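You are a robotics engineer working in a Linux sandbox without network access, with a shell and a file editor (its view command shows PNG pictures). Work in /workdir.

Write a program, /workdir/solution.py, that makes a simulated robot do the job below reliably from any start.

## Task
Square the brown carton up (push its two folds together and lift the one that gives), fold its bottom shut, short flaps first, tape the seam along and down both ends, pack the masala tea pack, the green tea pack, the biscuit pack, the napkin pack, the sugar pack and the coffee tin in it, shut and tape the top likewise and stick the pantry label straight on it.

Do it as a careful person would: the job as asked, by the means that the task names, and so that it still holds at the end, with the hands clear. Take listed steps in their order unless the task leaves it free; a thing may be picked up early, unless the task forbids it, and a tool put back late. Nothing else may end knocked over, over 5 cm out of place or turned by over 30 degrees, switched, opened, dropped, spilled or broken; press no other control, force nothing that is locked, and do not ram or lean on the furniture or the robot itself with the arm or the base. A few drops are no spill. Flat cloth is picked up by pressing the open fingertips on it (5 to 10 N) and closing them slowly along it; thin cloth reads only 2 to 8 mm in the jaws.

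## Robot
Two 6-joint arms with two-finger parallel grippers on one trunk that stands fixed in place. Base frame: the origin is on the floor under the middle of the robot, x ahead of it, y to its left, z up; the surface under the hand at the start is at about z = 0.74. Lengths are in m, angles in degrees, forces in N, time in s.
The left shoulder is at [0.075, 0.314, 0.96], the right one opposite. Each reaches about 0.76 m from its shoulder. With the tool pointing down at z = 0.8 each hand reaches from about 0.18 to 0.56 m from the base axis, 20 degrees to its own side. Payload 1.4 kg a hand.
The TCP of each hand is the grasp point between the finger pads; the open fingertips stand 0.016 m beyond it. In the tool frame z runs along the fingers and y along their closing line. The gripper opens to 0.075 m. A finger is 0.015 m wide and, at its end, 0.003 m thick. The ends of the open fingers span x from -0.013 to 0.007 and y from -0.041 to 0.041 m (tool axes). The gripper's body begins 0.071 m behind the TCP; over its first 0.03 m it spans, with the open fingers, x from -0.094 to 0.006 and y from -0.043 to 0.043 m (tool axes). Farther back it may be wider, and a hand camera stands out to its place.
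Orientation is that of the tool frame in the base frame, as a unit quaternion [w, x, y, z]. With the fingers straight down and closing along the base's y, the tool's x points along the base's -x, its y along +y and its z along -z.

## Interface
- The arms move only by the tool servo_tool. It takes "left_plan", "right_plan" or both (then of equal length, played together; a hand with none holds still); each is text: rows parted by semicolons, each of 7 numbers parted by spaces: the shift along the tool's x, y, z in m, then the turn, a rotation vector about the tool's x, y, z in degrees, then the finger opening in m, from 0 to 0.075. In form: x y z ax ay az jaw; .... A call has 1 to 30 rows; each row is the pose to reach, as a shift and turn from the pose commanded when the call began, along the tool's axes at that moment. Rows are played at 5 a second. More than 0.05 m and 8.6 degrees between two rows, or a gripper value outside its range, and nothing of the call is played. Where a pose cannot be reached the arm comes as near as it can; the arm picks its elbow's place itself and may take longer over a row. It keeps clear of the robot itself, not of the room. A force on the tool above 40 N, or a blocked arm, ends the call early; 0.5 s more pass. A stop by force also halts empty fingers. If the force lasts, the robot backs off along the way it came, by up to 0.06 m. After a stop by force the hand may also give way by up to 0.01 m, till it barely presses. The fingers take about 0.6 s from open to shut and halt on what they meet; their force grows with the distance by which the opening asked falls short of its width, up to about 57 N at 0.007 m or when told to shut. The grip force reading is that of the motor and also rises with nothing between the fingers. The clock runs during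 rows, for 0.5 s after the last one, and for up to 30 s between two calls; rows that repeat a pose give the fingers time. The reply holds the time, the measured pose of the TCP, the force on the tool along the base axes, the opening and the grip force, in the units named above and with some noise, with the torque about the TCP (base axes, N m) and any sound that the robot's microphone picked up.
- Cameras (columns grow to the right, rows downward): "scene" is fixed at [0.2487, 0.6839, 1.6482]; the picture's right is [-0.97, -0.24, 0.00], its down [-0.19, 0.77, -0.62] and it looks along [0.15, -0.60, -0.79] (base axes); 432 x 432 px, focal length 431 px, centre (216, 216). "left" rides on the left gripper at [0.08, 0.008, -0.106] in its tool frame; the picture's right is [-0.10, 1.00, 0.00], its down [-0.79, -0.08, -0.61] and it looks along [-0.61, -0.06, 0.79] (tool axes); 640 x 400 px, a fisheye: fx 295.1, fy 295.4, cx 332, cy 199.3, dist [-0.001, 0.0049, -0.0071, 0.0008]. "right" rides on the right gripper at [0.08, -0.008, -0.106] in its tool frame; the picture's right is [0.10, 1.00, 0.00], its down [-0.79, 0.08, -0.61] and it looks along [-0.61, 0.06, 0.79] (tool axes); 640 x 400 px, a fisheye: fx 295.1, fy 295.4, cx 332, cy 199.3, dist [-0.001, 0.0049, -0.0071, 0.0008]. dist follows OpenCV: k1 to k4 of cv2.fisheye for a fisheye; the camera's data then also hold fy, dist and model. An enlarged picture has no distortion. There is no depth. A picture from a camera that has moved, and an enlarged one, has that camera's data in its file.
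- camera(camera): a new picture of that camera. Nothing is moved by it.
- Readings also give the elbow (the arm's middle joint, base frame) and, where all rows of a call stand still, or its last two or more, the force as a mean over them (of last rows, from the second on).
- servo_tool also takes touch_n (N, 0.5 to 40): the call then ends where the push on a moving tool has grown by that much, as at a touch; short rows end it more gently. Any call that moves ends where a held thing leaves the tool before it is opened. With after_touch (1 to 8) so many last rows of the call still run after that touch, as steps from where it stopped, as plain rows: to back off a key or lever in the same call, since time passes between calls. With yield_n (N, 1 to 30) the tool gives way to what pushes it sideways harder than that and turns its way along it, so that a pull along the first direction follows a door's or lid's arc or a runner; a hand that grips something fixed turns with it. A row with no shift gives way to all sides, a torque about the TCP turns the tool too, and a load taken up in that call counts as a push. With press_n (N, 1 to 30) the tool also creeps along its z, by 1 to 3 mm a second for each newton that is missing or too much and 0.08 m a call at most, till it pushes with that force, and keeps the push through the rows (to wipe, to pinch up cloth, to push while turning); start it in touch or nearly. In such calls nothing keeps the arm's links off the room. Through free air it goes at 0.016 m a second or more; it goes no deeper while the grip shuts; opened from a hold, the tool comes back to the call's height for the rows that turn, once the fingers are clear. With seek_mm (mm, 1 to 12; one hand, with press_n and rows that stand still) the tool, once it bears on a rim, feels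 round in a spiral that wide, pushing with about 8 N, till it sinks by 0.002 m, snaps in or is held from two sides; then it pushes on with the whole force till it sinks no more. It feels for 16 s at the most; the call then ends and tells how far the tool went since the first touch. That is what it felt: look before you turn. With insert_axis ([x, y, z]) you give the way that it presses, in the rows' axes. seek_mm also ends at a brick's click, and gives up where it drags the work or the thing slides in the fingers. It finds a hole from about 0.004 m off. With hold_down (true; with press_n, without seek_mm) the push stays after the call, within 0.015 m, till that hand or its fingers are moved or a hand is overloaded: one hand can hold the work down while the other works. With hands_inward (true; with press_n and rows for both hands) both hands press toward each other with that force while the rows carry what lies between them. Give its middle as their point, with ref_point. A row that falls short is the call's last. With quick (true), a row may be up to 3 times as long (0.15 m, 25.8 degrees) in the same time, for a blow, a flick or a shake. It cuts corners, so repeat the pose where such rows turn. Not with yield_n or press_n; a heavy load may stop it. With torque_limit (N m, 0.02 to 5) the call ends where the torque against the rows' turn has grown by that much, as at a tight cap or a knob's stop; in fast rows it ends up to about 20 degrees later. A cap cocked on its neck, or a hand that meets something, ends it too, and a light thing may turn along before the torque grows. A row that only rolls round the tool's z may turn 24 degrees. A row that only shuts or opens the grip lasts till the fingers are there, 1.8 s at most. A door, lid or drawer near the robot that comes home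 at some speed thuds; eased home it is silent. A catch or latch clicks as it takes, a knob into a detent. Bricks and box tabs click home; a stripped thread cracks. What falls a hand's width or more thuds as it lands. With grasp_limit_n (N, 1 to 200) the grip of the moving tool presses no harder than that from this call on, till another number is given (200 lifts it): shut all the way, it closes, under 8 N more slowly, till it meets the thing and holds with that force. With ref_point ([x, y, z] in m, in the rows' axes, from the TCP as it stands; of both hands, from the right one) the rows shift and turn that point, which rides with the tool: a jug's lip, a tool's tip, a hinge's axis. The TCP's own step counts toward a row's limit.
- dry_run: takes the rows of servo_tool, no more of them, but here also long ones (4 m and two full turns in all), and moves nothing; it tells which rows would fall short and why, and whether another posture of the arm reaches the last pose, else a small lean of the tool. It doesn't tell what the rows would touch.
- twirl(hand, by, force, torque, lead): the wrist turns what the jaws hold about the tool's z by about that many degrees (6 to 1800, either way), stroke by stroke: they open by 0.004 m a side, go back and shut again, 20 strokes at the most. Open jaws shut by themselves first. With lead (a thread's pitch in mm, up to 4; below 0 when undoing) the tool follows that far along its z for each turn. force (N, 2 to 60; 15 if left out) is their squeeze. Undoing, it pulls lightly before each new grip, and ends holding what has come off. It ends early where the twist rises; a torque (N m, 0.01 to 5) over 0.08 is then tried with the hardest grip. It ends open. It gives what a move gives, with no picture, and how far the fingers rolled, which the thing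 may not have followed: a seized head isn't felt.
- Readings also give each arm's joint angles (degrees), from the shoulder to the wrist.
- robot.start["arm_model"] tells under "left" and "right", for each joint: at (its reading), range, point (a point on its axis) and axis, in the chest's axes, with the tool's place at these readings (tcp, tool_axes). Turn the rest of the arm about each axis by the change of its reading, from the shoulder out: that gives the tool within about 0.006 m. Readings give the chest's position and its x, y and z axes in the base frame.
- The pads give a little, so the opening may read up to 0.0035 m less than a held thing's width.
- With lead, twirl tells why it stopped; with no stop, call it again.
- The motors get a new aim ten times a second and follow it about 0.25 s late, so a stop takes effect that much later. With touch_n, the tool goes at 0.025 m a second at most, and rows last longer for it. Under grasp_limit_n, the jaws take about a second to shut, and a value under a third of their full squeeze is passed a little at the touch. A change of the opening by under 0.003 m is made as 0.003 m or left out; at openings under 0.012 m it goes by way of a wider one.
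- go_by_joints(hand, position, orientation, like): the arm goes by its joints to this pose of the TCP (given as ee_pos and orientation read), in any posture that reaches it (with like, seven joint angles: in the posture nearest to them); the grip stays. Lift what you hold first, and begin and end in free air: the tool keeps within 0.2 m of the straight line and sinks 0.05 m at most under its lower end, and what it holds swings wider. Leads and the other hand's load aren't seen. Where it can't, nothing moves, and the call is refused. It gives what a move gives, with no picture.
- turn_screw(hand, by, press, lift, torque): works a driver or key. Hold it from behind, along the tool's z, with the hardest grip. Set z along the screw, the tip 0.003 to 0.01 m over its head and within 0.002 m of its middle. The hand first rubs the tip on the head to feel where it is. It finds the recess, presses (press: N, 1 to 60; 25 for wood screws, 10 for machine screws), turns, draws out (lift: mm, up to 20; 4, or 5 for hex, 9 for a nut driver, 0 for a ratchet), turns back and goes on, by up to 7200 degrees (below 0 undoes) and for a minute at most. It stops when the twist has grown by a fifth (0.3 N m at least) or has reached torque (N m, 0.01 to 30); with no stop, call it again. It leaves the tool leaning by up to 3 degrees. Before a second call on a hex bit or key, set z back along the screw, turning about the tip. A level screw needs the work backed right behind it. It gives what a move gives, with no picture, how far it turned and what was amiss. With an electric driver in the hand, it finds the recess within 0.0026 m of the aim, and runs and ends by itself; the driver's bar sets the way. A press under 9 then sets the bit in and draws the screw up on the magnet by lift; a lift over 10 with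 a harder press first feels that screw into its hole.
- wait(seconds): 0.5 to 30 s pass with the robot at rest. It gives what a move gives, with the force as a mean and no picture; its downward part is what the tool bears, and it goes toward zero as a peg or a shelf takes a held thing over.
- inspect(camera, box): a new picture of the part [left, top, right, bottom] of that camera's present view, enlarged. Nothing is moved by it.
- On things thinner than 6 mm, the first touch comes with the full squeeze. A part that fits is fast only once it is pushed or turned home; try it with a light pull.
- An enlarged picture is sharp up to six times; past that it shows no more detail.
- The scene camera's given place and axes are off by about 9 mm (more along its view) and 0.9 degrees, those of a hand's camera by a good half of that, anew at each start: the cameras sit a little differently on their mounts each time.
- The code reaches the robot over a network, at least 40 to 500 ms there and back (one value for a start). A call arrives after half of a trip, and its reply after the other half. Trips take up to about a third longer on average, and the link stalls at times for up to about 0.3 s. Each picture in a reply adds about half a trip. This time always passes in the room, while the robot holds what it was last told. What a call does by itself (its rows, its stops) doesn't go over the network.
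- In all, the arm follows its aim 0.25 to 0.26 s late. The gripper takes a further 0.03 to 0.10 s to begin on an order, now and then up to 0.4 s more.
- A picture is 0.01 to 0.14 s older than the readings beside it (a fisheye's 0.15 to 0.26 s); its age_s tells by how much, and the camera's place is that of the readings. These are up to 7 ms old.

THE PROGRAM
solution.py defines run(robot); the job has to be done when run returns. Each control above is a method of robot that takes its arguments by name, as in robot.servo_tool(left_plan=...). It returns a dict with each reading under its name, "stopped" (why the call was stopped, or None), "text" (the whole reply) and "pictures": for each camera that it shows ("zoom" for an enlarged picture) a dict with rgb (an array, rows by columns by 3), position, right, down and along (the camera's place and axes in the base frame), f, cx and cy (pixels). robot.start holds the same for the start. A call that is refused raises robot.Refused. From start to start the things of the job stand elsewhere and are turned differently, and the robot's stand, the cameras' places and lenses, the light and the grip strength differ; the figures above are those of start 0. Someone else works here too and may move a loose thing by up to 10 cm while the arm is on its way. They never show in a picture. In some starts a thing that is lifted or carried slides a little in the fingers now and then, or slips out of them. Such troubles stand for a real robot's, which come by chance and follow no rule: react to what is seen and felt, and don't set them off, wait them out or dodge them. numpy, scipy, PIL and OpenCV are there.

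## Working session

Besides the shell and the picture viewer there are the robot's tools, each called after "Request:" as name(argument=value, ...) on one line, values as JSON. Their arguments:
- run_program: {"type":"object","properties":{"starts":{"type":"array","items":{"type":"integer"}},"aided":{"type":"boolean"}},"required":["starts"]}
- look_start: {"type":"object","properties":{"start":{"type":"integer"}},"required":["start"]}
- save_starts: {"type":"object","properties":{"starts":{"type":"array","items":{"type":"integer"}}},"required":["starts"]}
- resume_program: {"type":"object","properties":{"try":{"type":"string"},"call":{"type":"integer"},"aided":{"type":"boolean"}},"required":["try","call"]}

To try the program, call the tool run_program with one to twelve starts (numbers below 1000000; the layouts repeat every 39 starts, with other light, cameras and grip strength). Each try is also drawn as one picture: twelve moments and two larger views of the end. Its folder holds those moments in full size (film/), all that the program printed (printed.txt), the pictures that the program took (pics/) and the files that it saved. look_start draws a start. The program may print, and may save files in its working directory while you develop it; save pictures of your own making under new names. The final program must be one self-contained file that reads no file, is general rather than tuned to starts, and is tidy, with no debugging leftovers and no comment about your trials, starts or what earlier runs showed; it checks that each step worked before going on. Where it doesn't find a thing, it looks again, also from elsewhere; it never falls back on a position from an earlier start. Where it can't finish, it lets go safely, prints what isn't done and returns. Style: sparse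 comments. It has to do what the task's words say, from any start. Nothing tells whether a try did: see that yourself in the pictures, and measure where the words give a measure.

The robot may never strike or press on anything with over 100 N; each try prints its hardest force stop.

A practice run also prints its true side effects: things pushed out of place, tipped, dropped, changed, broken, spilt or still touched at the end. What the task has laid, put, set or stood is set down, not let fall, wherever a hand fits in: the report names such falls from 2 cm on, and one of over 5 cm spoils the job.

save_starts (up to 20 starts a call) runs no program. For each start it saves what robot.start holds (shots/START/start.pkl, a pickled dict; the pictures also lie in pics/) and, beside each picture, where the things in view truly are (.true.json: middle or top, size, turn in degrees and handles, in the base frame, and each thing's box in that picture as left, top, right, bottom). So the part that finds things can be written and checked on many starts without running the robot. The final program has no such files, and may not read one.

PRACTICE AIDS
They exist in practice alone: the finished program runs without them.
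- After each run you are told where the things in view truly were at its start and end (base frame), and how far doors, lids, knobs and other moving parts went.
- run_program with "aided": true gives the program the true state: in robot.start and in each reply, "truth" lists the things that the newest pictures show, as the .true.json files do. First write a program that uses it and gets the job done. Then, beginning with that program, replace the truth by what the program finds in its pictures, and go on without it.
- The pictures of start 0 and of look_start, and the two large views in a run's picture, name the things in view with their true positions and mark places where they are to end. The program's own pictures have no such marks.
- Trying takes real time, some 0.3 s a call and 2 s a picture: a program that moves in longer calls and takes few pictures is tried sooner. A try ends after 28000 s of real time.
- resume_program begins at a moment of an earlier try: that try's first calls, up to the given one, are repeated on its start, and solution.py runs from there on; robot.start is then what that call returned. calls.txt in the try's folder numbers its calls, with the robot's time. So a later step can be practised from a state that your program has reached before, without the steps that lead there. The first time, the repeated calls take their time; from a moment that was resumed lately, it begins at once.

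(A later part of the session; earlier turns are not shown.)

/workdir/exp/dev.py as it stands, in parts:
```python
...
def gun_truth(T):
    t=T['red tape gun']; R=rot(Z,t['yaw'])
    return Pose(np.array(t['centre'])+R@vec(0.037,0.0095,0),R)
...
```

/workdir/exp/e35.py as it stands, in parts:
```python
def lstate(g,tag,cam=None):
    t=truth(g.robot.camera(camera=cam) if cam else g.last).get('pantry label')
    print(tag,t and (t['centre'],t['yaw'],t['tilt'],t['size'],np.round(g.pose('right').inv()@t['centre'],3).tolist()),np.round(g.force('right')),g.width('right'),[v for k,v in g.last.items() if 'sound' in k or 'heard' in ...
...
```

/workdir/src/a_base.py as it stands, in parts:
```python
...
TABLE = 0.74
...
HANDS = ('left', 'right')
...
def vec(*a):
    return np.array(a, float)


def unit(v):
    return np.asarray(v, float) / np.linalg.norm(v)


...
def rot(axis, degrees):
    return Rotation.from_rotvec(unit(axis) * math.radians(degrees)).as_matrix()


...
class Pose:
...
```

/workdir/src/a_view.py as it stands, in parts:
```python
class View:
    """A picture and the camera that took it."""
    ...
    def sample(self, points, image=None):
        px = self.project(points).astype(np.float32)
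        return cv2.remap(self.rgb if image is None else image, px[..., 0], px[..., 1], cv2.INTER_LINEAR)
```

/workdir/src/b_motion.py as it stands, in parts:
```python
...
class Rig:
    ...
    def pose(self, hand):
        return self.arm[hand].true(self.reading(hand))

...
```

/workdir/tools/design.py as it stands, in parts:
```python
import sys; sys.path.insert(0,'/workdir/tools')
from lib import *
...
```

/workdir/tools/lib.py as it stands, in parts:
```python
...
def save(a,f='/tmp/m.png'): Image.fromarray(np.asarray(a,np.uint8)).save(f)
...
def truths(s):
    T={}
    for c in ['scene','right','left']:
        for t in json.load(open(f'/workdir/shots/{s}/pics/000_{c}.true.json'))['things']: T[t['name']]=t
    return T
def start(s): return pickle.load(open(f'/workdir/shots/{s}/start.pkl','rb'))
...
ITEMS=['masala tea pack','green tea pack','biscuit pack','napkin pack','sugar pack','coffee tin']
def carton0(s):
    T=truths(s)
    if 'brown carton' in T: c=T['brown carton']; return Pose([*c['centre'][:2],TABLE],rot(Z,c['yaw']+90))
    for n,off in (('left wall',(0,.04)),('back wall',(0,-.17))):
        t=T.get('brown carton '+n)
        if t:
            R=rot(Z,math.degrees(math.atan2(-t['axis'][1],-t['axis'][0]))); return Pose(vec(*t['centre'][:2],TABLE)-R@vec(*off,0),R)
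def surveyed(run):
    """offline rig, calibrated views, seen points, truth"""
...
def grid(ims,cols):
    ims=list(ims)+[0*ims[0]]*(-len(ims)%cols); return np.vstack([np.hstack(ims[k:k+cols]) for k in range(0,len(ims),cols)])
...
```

View /tmp/m.png

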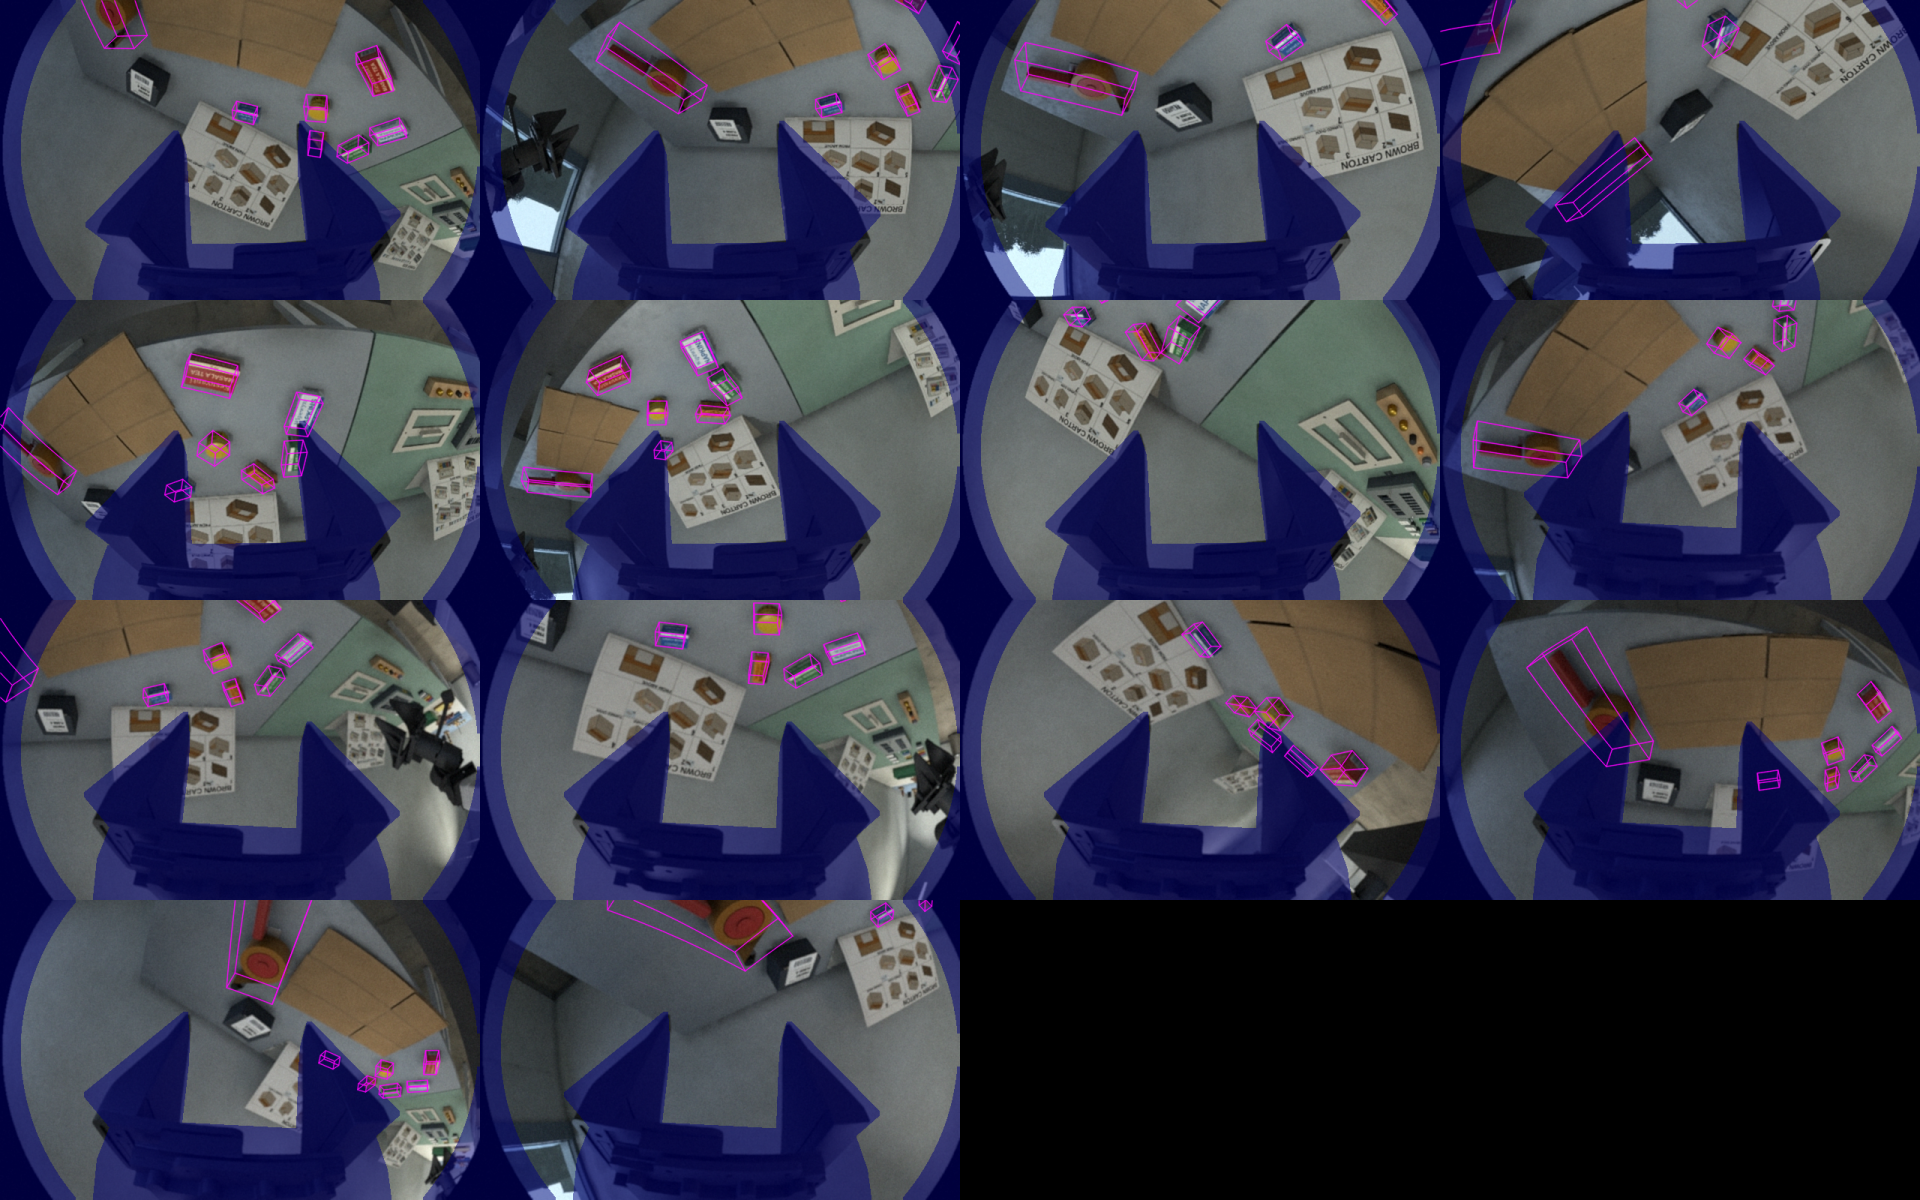

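```bash
cd /workdir
cat > /tmp/a.py <<'E'
import sys; sys.path.insert(0,'/workdir/tools')
from lib import *
rows=[]; H={}
for s in range(4):
    g,views,pts,T=surveyed(f'074_start{s}'); C=carton0(s)
    for h in HANDS:
        vs=[v for v in views if v.hand==h]; meds=[]
        gp=np.stack(np.meshgrid(np.arange(.25,.65,.01),np.arange(-.5,.4,.01),[TABLE]),-1)[:,:,0]
        for v in vs:
            c=v.sample(gp)[v.sample(gp,v.free.astype(np.uint8))>0].astype(float); c=c[(c.max(1)-c.min(1))<.3*c.max(1)]; meds.append(np.median(c,0))
        meds=np.array(meds); w=np.median(meds/meds[:,1:2],0); print(s,h,w,meds[:,1])
        for v,m in zip(vs,meds):
            im=np.log(cv2.GaussianBlur(v.rgb,(0,0),.7)+6.)-np.log(w*m[1]+6); ab=np.dstack([im[...,0]-im[...,1],im[...,2]-im[...,1],im[...,1]]).astype(np.float32)
            def add(n,P,half):
                p=P@(np.random.uniform(-1,1,(1,600,3))*half*.85); ok=v.sample(p,v.free.astype(np.uint8))[0]>0; H.setdefault(n,[]).append(v.sample(p,ab)[0][ok])
            for n in ITEMS: t=T[n]; add(n,Pose(t['centre'],rot(Z,t['yaw'])),np.array(t['size'])/2*(.8 if 'tin' in n else 1))
            add('carton',C@Pose([0,-.085,.007]),vec(.135,.21,0)); G=gun_truth(T)
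            add('handle',G@Pose([-.125,-.027,0]),vec(.05,.01,.01)); add('roll',G@Pose([0,0,0]),vec(.04,.04,.02))
            add('table',Pose([.45,-.1,TABLE]),vec(.25,.55,0))
ims=[]
for n,l in H.items():
    a=np.vstack(l); h=np.histogram2d(a[:,0],a[:,1],bins=140,range=[[-1.2,1.6],[-1.6,1.2]])[0]; im=cv2.applyColorMap(np.uint8(255*(h/h.max())**.35),cv2.COLORMAP_INFERNO)[::-1,:,::-1]
    im=cv2.resize(np.ascontiguousarray(im),(280,280),interpolation=cv2.INTER_NEAREST)
    for k in np.arange(-1.5,1.6,.5): cv2.line(im,(int((k+1.6)*100),0),(int((k+1.6)*100),280),(70,70,70) if k else (0,160,0)); cv2.line(im,(0,int((1.6-k)*100)),(280,int((1.6-k)*100)),(70,70,70) if k else (0,160,0))
    cv2.putText(im,n,(5,275),0,.5,(255,255,255)); ims.append(im); print(n,np.percentile(a,[10,50,90],axis=0).T.round(2).tolist())
save(grid(ims,5))
E
python3 /tmp/a.py
```

```text
0 left [0.943 1.    1.019] [106.  107.  103.  102.  111.  118.  116.5]
0 right [0.955 1.    1.022] [100. 106. 110. 106.  89. 110.  88.]
1 left [1.011 1.    1.   ] [ 91.  95.  88.  93.  96.  93. 112.]
1 right [0.988 1.    1.023] [85. 84. 93. 93. 83. 86. 85.]
2 left [0.992 1.    0.972] [113. 128. 115. 124. 123. 132. 131.]
2 right [1.008 1.    0.934] [123. 121. 108. 122. 115. 116. 121.]
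3 left [1.029 1.    0.919] [115. 112. 123. 133. 111. 107. 105.]
3 right [1.06  1.    0.886] [117. 123. 104. 116. 120. 123. 119.]
masala tea pack [[0.21, 0.64, 0.97], [-0.25, -0.19, -0.12], [-0.91, -0.47, 0.2]]
green tea pack [[-0.5, -0.29, -0.04], [-0.44, -0.31, -0.14], [-0.51, -0.09, 0.29]]
biscuit pack [[0.32, 0.48, 0.55], [-0.96, -0.7, -0.29], [-0.68, -0.24, -0.04]]
napkin pack [[-0.08, -0.02, 0.01], [-0.0, 0.04, 0.11], [0.0, 0.33, 0.49]]
sugar pack [[-0.37, -0.21, -0.01], [0.03, 0.29, 0.43], [-0.69, -0.15, 0.32]]
coffee tin [[0.18, 0.22, 0.24], [-1.19, -0.98, -0.64], [-0.3, 0.16, 0.29]]
carton [[0.22, 0.24, 0.25], [-0.35, -0.34, -0.31], [-0.25, -0.12, -0.05]]
handle [[0.58, 0.93, 1.02], [-0.13, -0.06, 0.04], [-1.47, -1.03, -0.48]]
roll [[0.36, 0.57, 1.05], [-0.74, -0.17, 0.02], [-0.95, -0.67, -0.19]]
table [[-0.03, 0.01, 0.25], [-0.35, -0.01, 0.04], [-0.53, -0.07, 0.1]]
```

View /tmp/m.png

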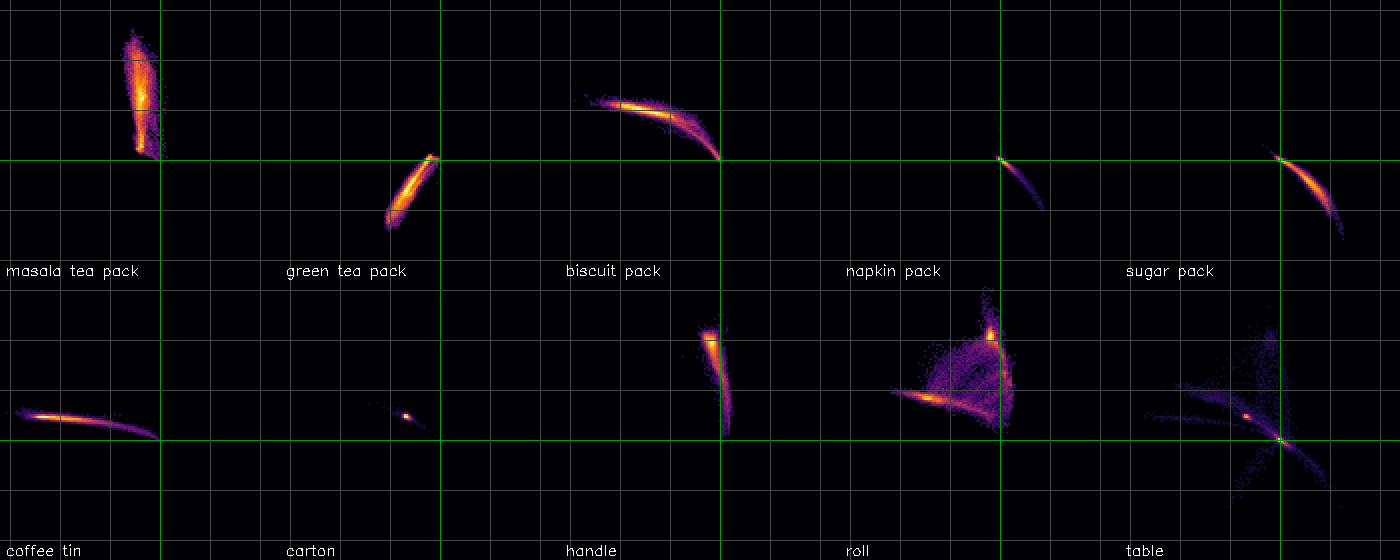

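```bash
cd /workdir && cat > /tmp/a.py <<'E'
import sys; sys.path.insert(0,'/workdir/tools')
from lib import *
ims=[]
for s in range(39):
    T=truths(s); C=carton0(s); im=np.full((200,240,3),235,np.uint8)
    px=lambda p:np.round(np.c_[(0.5-p[:,1])*200,(1.0-p[:,0])*200]).astype(np.int32)
    def rect(P,hx,hy,col): cv2.fillConvexPoly(im,px(P@np.array([(hx,hy,0),(-hx,hy,0),(-hx,-hy,0),(hx,-hy,0)])),col)
    # table from scene picture
    v=View(start(s)['pictures']['scene']); G=np.stack(np.meshgrid(1.0-np.arange(200)/200,0.5-np.arange(240)/200,[TABLE],indexing='ij'),-1)[:,:,0]
    im=np.ascontiguousarray(v.sample(G)); im=np.clip(im*1.3,0,255).astype(np.uint8)
    t=T['pantry label']; L=Pose(t['centre'],rot(Z,t['yaw']+90)); rect(L@Pose([.026,0,0]),.06,.059,(0,0,255))
    cv2.polylines(im,[px(np.array([(.22,.1,0),(.58,.1,0),(.58,-.27,0),(.22,-.27,0)]))],True,(255,0,255))
    cv2.putText(im,str(s),(2,14),0,.5,(255,255,0)); ims.append(im)
save(grid(ims,8))
E
python3 /tmp/a.py
```

```text
(no output)
```

View /tmp/m.png

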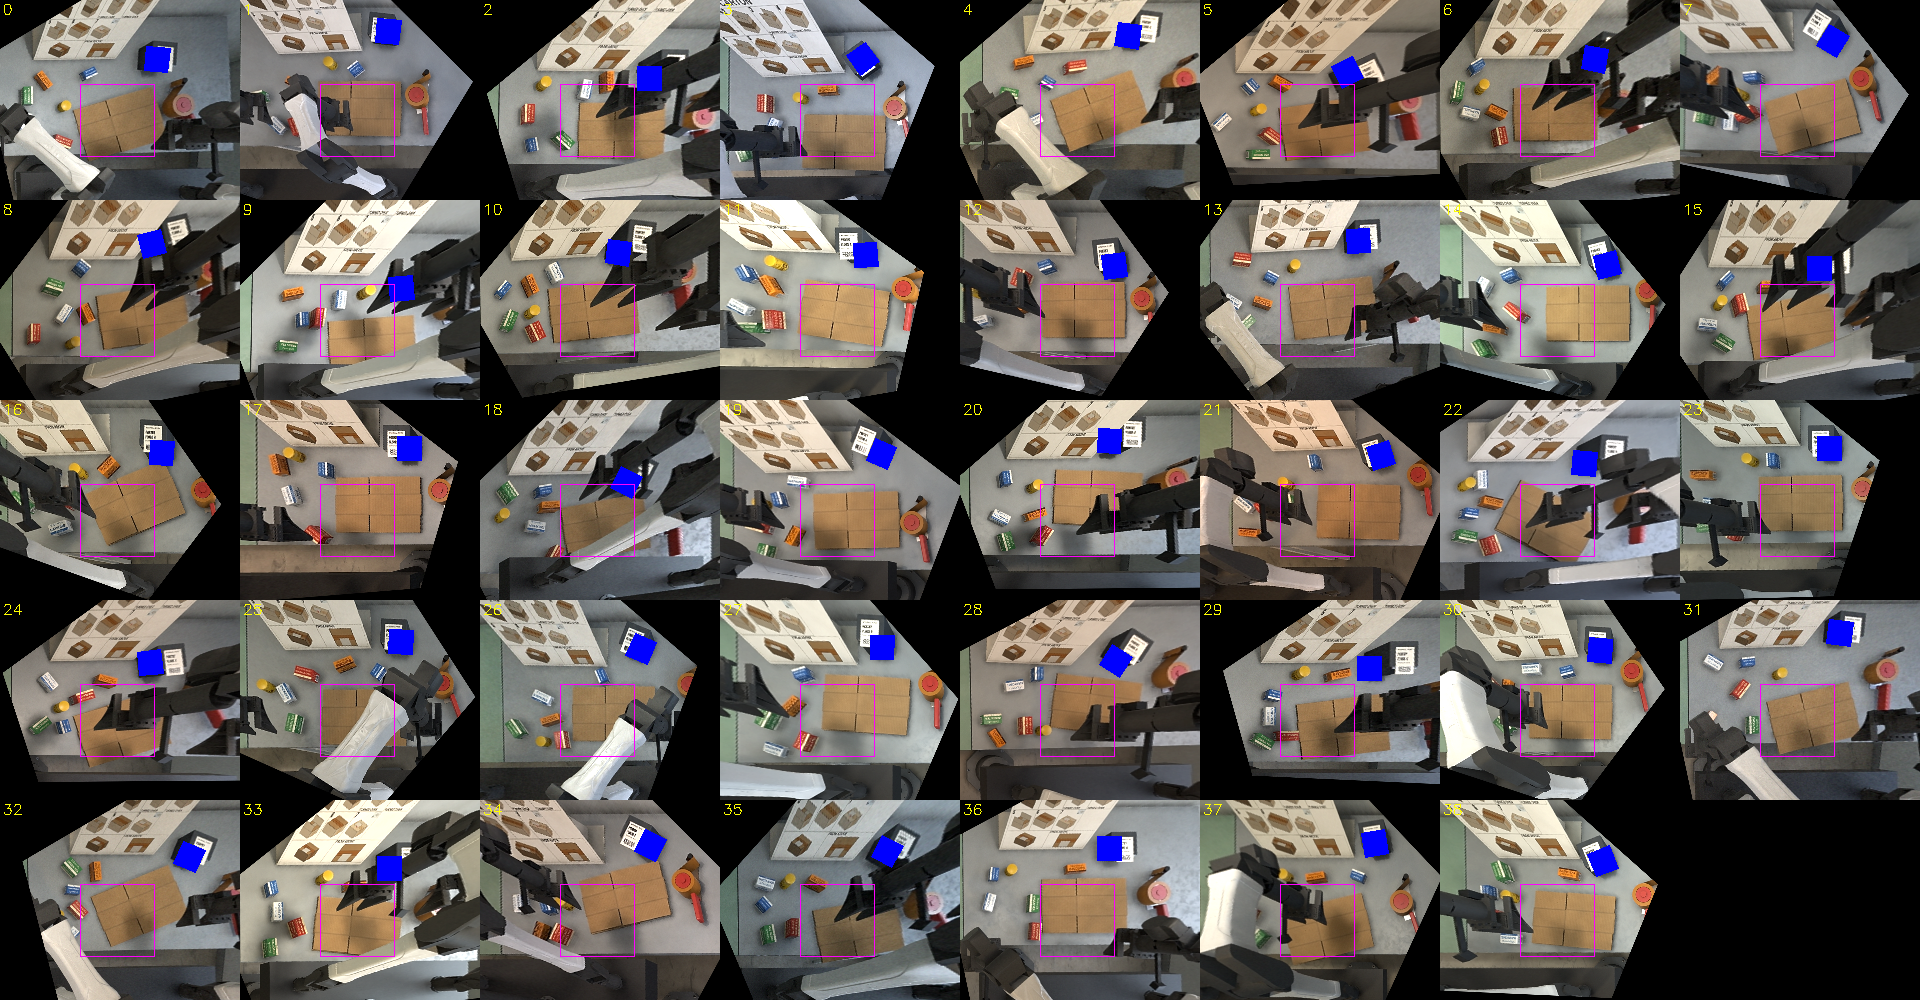

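```bash
cd /workdir && cat exp/e14.py exp/e15.py exp/e22.py exp/e23.py exp/e24.py exp/e30.py exp/e33.py exp/e34.py exp/e35.py | grep -v '^$'
```

```text
def run(robot):
    g = Rig(robot)
    C=carton_pose(truth(robot.start))[0]; C=Pose([*C.p[:2],TABLE],rot(Z,math.degrees(math.atan2(C.R[1,0],C.R[0,0]))))
    square(g,C)
    g.move(left=Pose([0.33,0.2,0.98],down()),right=Pose([0.33,-0.36,0.98],down()))
    print(cstate(truth(robot.camera(camera='scene'))))
def flap_grip(K,beta,psi,flip,s=0.055):
    """K: crease frame (x away from the robot, y along the crease); beta: raise of the flap"""
    R=K.R@rot(Y,beta); z=R@rot(Z,psi)@X
    return Pose(K.p-s*R[:,0],frame(z,y=flip*R[:,2]))
def run(robot):
    g = Rig(robot)
    T=truth(robot.camera(camera='scene')); P,th=carton_pose(T); W=wall_frames(th)
    K0=Pose(P@(W['back'][0]-0.0505*X),rot(Z,math.degrees(math.atan2(P.R[1,0],P.R[0,0]))))
    E=K0@vec(-0.085,0,0); b0=30
    Ka=Pose(E+0.085*(K0.R@rot(Y,b0))[:,0],K0.R)
    top=Pose([0.34,K0.p[1],TABLE+0.27],K0.R)
    best=max((g.arm[h].margin(flap_grip(Ka,b0,psi,f,0.11),flap_grip(top,80,psi,f)),h,psi,f) for h in HANDS for psi in (-20,0,20) for f in (1,-1)); print(best)
    _,h,psi,f=best
    G=lambda K,b,s=0.055: flap_grip(K,b,psi,f,s)
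    mv=lambda *w,**k: must(g,**{h:list(w)},**k)
    def rp(tag,cam=None):
        T=truth(robot.camera(camera=cam) if cam else g.last); print(tag,np.round(g.force(h),1).tolist(),g.width(h),np.round(1000*(g.pose(h).p-g.cmd[h].p)).tolist(),cstate(T))
    mv((G(Ka,b0,0.12).shifted(0.05*Z),0.06),G(Ka,b0,0.12),G(Ka,b0)); rp('in',h)
    up=Ka.shifted(0.025*Z)
    mv((G(up,b0),0.01),0.0,0.0,grasp_limit_n=25); rp('shut','scene')
    for t in (0.33,0.67,1):
        mv(G(up.toward(top,t),b0+(80-b0)*t),speed=0.08); rp(f'{t}')
    g.look('scene')
    mv(G(top,90)); rp('90')
    g.last=robot.wait(seconds=2); rp('wait')
    for dx,z,b in ((0.0,0.25,90),(0.03,0.235,90),(0.06,0.215,85),(0.09,0.186,85)):
        mv(G(Pose([top.p[0]+dx,top.p[1],TABLE+z],K0.R),b),speed=0.05); rp('dn')
    mv(0.03,0.03); rp('open','scene')
def tip_on(hinge,out,R,a,r=0.064):
    up, face = cosd(a) * Z - sind(a) * out, sind(a) * Z + cosd(a) * out
    p = FINGERS[:6] @ R.T; touch = hinge + r * up + CARD / 2 * face
    return Pose(touch - p[(p @ face).argmin()], R), touch, face
def pair(g,C,plan,end,steps,hold=0):
    def at(h,a,F=0,lift=0):
        side,R,sh=plan[h]; K,out,_=C.hinge(side); e=C.pose.R[:,0 if side in('left','right') else 1]
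        P,t,f=tip_on(K+sh*e+lift*Z,out,R,a); return g.arm[h].braced(P,[(t,F*(f if a>90 else Z))])
    print({h:[round(g.arm[h].margin(at(h,a,F,l))) for a,F,l in ((-20,0,0.04),(0,3,0),(end,5,0))] for h in HANDS},
      [round(gap_between(*[g.arm[h].balls(g.arm[h].solve(at(h,a))[0],hand_shape(0)) for h in HANDS]),3) for a in (0,60,end)])
    return at
def run(robot):
    g = Rig(robot); g.home=HOME
    C=true_carton(truth(robot.camera(camera='scene'))); print(C.pose,C.skew,C.flaps)
    plan={h:(h,rot(Y,-12)@rot(X,-s*30)@frame(-Z,x=s*Y),0.0) for h,s in (('left',1),('right',-1))}
    at=pair(g,C,plan,135,0)
    for h in HANDS: g.travel(h,at(h,30),C.boxes(),jaw=0)
    both=lambda *w,**k: must(g,**{h:[at(h,*x) for x in w] for h in HANDS},speed=0.06)
    both((55,0)); rp(g,55,'left')
    for end in (90,115,140):
        both((end-20,4),(end,5)); rp(g,end); both((end-25,0),(end-50,0),(45,0)); rp(g,'rest')
    both((90,3),(120,4),(140,6)); rp(g,140); g.last=robot.wait(seconds=15); rp(g,'held'); both((115,0),(90,0),(45,0)); rp(g,'rest')
    both((20,0,0.03)); g.last=robot.wait(seconds=10); rp(g,'later','scene')
def run(robot):
    g = Rig(robot); g.home=HOME
    C=true_carton(truth(robot.camera(camera='scene'))); print(C.pose,round(C.skew),C.flaps)
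    crease_flap(g,C,'near','left'); crease_flap(g,C,'far','right')
    press_flaps(g,C,('near','far'),94,10)
    g.travel('right',HOME['right'],C.boxes()); g.travel('left',HOME['left'],C.boxes())
    C=true_carton(truth(robot.camera(camera='scene')),C); print(C.pose,round(C.skew),C.flaps)
def run(robot):
    g = Rig(robot); g.home=HOME
    T=truth(robot.camera(camera='scene')); C=true_carton(T); C.flaps=dict(near=53,far=53,left=92,right=92)
    G=gun_truth(T); P=G@gun_grip(20,1,z=-0.008)
    g.travel('right',P.shifted(0.07*Z),C.boxes(),jaw=0.06)
    must(g,right=[P,P,0.0,0.0,0.0],grasp_limit_n=200); G2=Pose(G.p,rot(Z,30)@G.R); P2=G2@gun_grip(20,1,z=-0.008)
    must(g,right=[P.shifted(0.004*Z),P2.shifted(0.004*Z),P2,0.06,0.06,P2.shifted(0.07*Z)],speed=0.08)
    G2=gun_truth(gstate(g,'right')); Q=G2@gun_grip(25,-1,x=-0.083,z=-0.008)
    gb=[(G2@Pose([-0.037,-0.0095,0]),vec(.155,.063,.03))]
    g.travel('right',Q.shifted(0.06*Z),C.boxes()+gb); must(g,right=[Q,Q]); must(g,right=[0.0,0.0,0.0]); inhand(g,'grip','right')
    must(g,right=[Q.shifted(vec(-0.03,0.02,0.12))]*2,speed=0.08); grip=inhand(g,'lift')
    g.mem['grip']=grip; g.mem['C']=C.pose
    O=C.pose
    R=O.R@rot(Y,-10)@rot(X,-45)@frame(-Z,x=Y)
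    def hold(z,jaw,F): p=O@vec(0,0.075,z); return g.arm['left'].braced(Pose(p-R@vec(0.007,0,0.016),R),[(p,F*Z)]),jaw
    R=O.R@rot(X,-45)@frame(-Z,x=Y)
    g.travel('left',hold(0.075,OPEN,0)[0],C.boxes(),jaw=OPEN)
    must(g,left=[hold(0.04,OPEN,2),hold(0.02,OPEN,8),hold(0.003,OPEN,12),hold(0.003,0.045,13)],speed=0.05); rp(g,'hold','scene')
    g.look('left')
    t=O.R[:,1]
    for b in (-60,-50,-30,0): print(b,[round(g.arm['right'].margin(gun_cmd(g,gun_at(O@vec(0,s,h),t,b),grip))) for s,h in ((-0.17,-0.05),(-0.14,-0.05),(-0.14,0.015),(0,0.015),(0.14,0.015))])
    for b in (30,50,70,90): print(b,[round(g.arm['right'].margin(gun_cmd(g,gun_at(O@vec(0,s,h),t,b),grip))) for s,h in ((-0.14,0.015),(0,0.015),(0.14,0.015),(0.14,-0.05))])
    must(g,right=g.cmd['right'])
def shove(g,C,goal,F=4):
    RR={}
    def at(h,O,gap_,F=0):
        s=1 if h=='left' else -1; out=s*O.R[:,1]
        p=O@vec(0,s*(LONG/2+CARD/2+gap_),-0.045)
        R=O.R@C.pose.R.T@RR[h]
        return g.arm[h].braced(against(p,out,R),[(p,F*out)]) if F else against(p,out,R)
    for h in HANDS:
        def sc(R):
            RR[h]=R; return min(ease(g,h,at(h,O,0),Carton(O,0,C.flaps).boxes()) for O in (C.pose,goal))-8*R[:,2]@C.pose.R[:,1]*(1 if h=='left' else -1)
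        RR[h]=max(LEANS[LEANS[:,:,2]@C.pose.R[:,1]*(1 if h=='left' else -1)<-0.3],key=sc); print(np.round(RR[h],2).tolist())
        print(h,[round(g.arm[h].margin(at(h,O,0,F))) for O in (C.pose,goal)])
        g.travel(h,at(h,C.pose,0.02),C.boxes(),jaw=0.0)
    must(g,**{h:[at(h,C.pose,0),at(h,C.pose,0,F)] for h in HANDS},speed=0.04); rp(g,'sq','scene')
    must(g,**{h:[at(h,C.pose.toward(goal,t),0,F) for t in np.linspace(0,1,8)] for h in HANDS},speed=0.05); rp(g,'moved')
    must(g,**{h:[at(h,goal,0),at(h,goal,0.025)] for h in HANDS},speed=0.05); return rp(g,'free','scene')
def run(robot):
    g = Rig(robot); g.home=HOME
    T=truth(robot.camera(camera='scene')); C=true_carton(T); C.flaps=dict(near=53,far=53,left=92,right=92)
    C=true_carton(shove(g,C,Pose([0.44,-0.13,C.pose.p[2]],rot(Z,20))),C)
    G=gun_truth(T); P=G@gun_grip(20,1,z=-0.008)
    g.travel('right',P.shifted(0.07*Z),C.boxes(),jaw=0.06)
    must(g,right=[P,P,0.0,0.0,0.0],grasp_limit_n=200); G2=Pose(G.p,rot(Z,30)@G.R); P2=G2@gun_grip(20,1,z=-0.008)
    must(g,right=[P.shifted(0.004*Z),P2.shifted(0.004*Z),P2,0.06,0.06,P2.shifted(0.07*Z)],speed=0.08)
    G2=gun_truth(gstate(g,'right')); Q=G2@gun_grip(25,-1,x=-0.083,z=-0.008)
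    gb=[(G2@Pose([-0.037,-0.0095,0]),vec(.155,.063,.03))]
    g.travel('right',Q.shifted(0.06*Z),C.boxes()+gb); must(g,right=[Q,Q]); must(g,right=[0.0,0.0,0.0]); inhand(g,'grip','right')
    must(g,right=[Q.shifted(vec(-0.03,0.02,0.12))]*2,speed=0.08); grip=inhand(g,'lift')
    g.mem['grip']=grip; g.mem['C']=C.pose
    O=C.pose
    R=O.R@rot(X,-45)@frame(-Z,x=Y)
    def hold(z,jaw,F): p=O@vec(0,0.075,z); return g.arm['left'].braced(Pose(p-R@vec(0.007,0,0.016),R),[(p,F*Z)]),jaw
    g.travel('left',hold(0.075,OPEN,0)[0],C.boxes(),jaw=OPEN)
    must(g,left=[hold(0.04,OPEN,2),hold(0.02,OPEN,8),hold(0.003,OPEN,12),hold(0.003,0.045,13)],speed=0.05); T=rp(g,'hold','scene')
    g.mem['C']=true_carton(T).pose
    must(g,right=g.cmd['right'])
def run(robot):
    g = Rig(robot); A=Taper(g); O=A.O; t=A.t
    W=-0.1405; H=0.015
    P=g.cmd['right']; goal=A.at(W-0.04,-0.05,-30); g.look('right')
    qb=g.arm['right'].solve(goal)[0]
    must(g,right=P.shifted(0.08*Z),speed=0.08); qa=g.arm['right'].solve(g.cmd['right'])[0]
    must(g,right=[g.arm['right'].chain(qa+(qb-qa)*u)[0] for u in (0.25,0.5,0.75,1)],speed=0.08,spin=20); inhand(g,'')
    tstate(g,'near','scene')
    A.go('n2',(W-0.015,-0.045,-30)); A.go('touch',(W,-0.045,-30,1,-t),free=(1,0,1))
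    A.go('press',(W,-0.045,-30,7,-t),free=(1,0,1)); y0=A.roller()[1]
    for h in np.arange(-0.015,0.05,0.008):
        A.go('up',(W,h,-28,6,-t),free=(1,0,0))
        if A.roller()[1]>y0+0.008: break
    r=A.roller(); A.fix[2]=r[2]-H+0.003
    A.go('down',(r[1],H,-22,4),(-0.10,H,-15,8),free=(1,0,0))
    A.go('mid',(-0.04,H,-10,8),free=(1,1,0))
    L=g.pose('left'); must(g,left=[L.shifted(0.03*Z)],speed=0.05)
    g.travel('left',Pose([0.45,0.3,1.0],rot(Z,-20)@rot(Y,-15)@rot(X,-50)@frame(-Z,x=Y)),[(O@Pose([0,0,-0.09]),vec(.087,.127,.09))]); tstate(g,'left away','scene')
    A.go('lift',(-0.04,H,-10,0),(-0.04,H+0.03,-10)); A.go('hop',(0.07,H+0.03,0)); A.go('touch',(0.07,H,0,1),free=(1,1,0)); A.go('down',(0.07,H,0,8),free=(1,1,0))
    A.go('pre',(0.10,H,0,8),free=(1,1,0)); A.go('edge',(0.125,H,-10,5),(0.14,H-0.012,-15,2),free=(0,0,0));  A.go('drop',(0.145,H-0.03,-15,0),free=(0,0,0))
    A.go('off',(0.16,0.0,-10),(0.16,0.04,-10))
    A.go('back',(0.05,0.08,0),(-0.2,0.06,-45),(-0.22,-0.05,-50),speed=0.08);  zoom(g,'scene',O@vec(0,0,-0.02),0.17)
    must(g,right=g.cmd['right'])
def run(robot):
    g = Rig(robot); grip=g.mem['grip']; arm=g.arm['right']
    G=Pose([0.50,-0.56,0.769],rot(Z,40)); Q=G@grip
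    qa,qb=(arm.solve(p)[0] for p in (g.cmd['right'],gun_cmd(g,G.shifted(0.12*Z),grip)))
    must(g,right=[arm.chain(qa+(qb-qa)*u)[0] for u in (0.25,0.5,0.75,1)],speed=0.08,spin=20); grip=inhand(g,'','right')
    must(g,right=[gun_cmd(g,G.shifted(0.02*Z),grip),G@grip],speed=0.04); inhand(g,'down')
    must(g,right=[0.06,0.06,g.cmd['right'].shifted(0.1*Z)],speed=0.08); gstate(g,'right')
    T=truth(robot.camera(camera='scene')); C=true_carton(T); C.flaps=dict.fromkeys(SIDES,90)
    L=Pose([0.734,-0.294,0.815],rot(Z,-23))
    R=L.R@frame(vec(1,0,-0.15),y=Z)
    for k in (1,-1):
        R=L.R@frame(vec(1,0,-0.15),y=k*Z); print(k,arm.solve(Pose(L@vec(-0.1,0,0),R)))
    R=L.R@frame(vec(1,0,-0.15),y=Z)
    g.travel('right',Pose(L@vec(-0.11,0,0.0),R),C.boxes(),jaw=0.04); show(g,'',['right'])
    zoom(g,'right',L.p,0.09); zoom(g,'scene',L.p,0.09)
    print({k:v for k,v in truth(robot.camera(camera='scene')).items() if 'label' in k})
    must(g,right=g.cmd['right'])
def lstate(g,tag,cam=None):
    t=truth(g.robot.camera(camera=cam) if cam else g.last).get('pantry label')
    print(tag,t and (t['centre'],t['yaw'],t['tilt'],t['size'],np.round(g.pose('right').inv()@t['centre'],3).tolist()),np.round(g.force('right')),g.width('right'),[v for k,v in g.last.items() if 'sound' in k or 'heard' in k],g.ended)
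def run(robot):
    g = Rig(robot)
    L=Pose([0.734,-0.294,0.815],rot(Z,-23))
    R=L.R@rot(Y,20)@frame(X,y=Z)
    at=lambda x,z: Pose(L@vec(x,0,z)-R@vec(-0.003,0,0.016),R)
    must(g,right=[(at(-0.08,0.004),0.025),at(-0.042,0.002),at(-0.042,0.002)],speed=0.04); lstate(g,'at','scene'); zoom(g,'right',L@vec(-0.05,0,0),0.05)
    must(g,right=[0.0,0.0,0.0]); lstate(g,'shut'); zoom(g,'right',L@vec(-0.05,0,0),0.05)
    g.move(right=[at(-0.07,0.012)],speed=0.03); lstate(g,'pull1'); zoom(g,'right',L@vec(-0.05,0,0),0.08)
    g.move(right=[at(-0.15,0.04)],speed=0.03); lstate(g,'pull2'); zoom(g,'right',L@vec(-0.1,0,0.03),0.08)
    g.move(right=[at(-0.15,0.13)],speed=0.06); lstate(g,'up'); zoom(g,'right',L@vec(-0.1,0,0.11),0.08); zoom(g,'scene',L@vec(-0.1,0,0.11),0.1)
    must(g,right=g.cmd['right'])
```

```bash
cd /workdir && cat > /tmp/a.py <<'E'
import sys; sys.path.insert(0,'/workdir/tools')
from lib import *
ims=[]
for s in (0,2):
    g,views,pts,T=surveyed(f'074_start{s}'); G=gun_truth(T); t=T['pantry label']; L=Pose(t['centre'],rot(Z,t['yaw']+90))
    for P,r,z in ((G@Pose([-.04,0,0]),.17,.02),(L,.12,0)):
        vs=sorted(views,key=lambda v:-(v.sample(P@np.random.uniform(-r/2,r/2,(1,200,3)),v.free.astype(np.uint8)).mean()**4*unit(v.pose.p-P.p)[2]/np.linalg.norm(v.pose.p-P.p)))[:2]
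        for v in vs:
            u=np.linspace(r,-r,340); gp=P@np.stack(np.meshgrid(u,u,[z],indexing='ij'),-1)[:,:,0]
            im=np.clip(v.sample(gp)*1.4,0,255).astype(np.uint8)
            for k in np.arange(-.15,.151,.05):
                c=int((r-k)/2/r*339); cv2.line(im,(c,0),(c,339),(0,255,255),1); cv2.line(im,(0,c),(339,c),(0,255,255),1)
            ims.append(im)
    hi=pts[(pts[:,2]>.8)&(pts[:,0]>.55)&(np.abs(pts[:,1])<.4)&(pts[:,0]<1.1)]; print(len(hi),np.percentile(hi,[2,50,98],axis=0))
save(grid(ims,4))
E
python3 /tmp/a.py
```

```text
229 [[ 0.674 -0.257  0.803]
 [ 0.816  0.146  0.892]
 [ 0.872  0.322  0.988]]
265 [[ 0.623 -0.314  0.802]
 [ 0.714  0.014  0.886]
 [ 0.771  0.205  0.986]]
```

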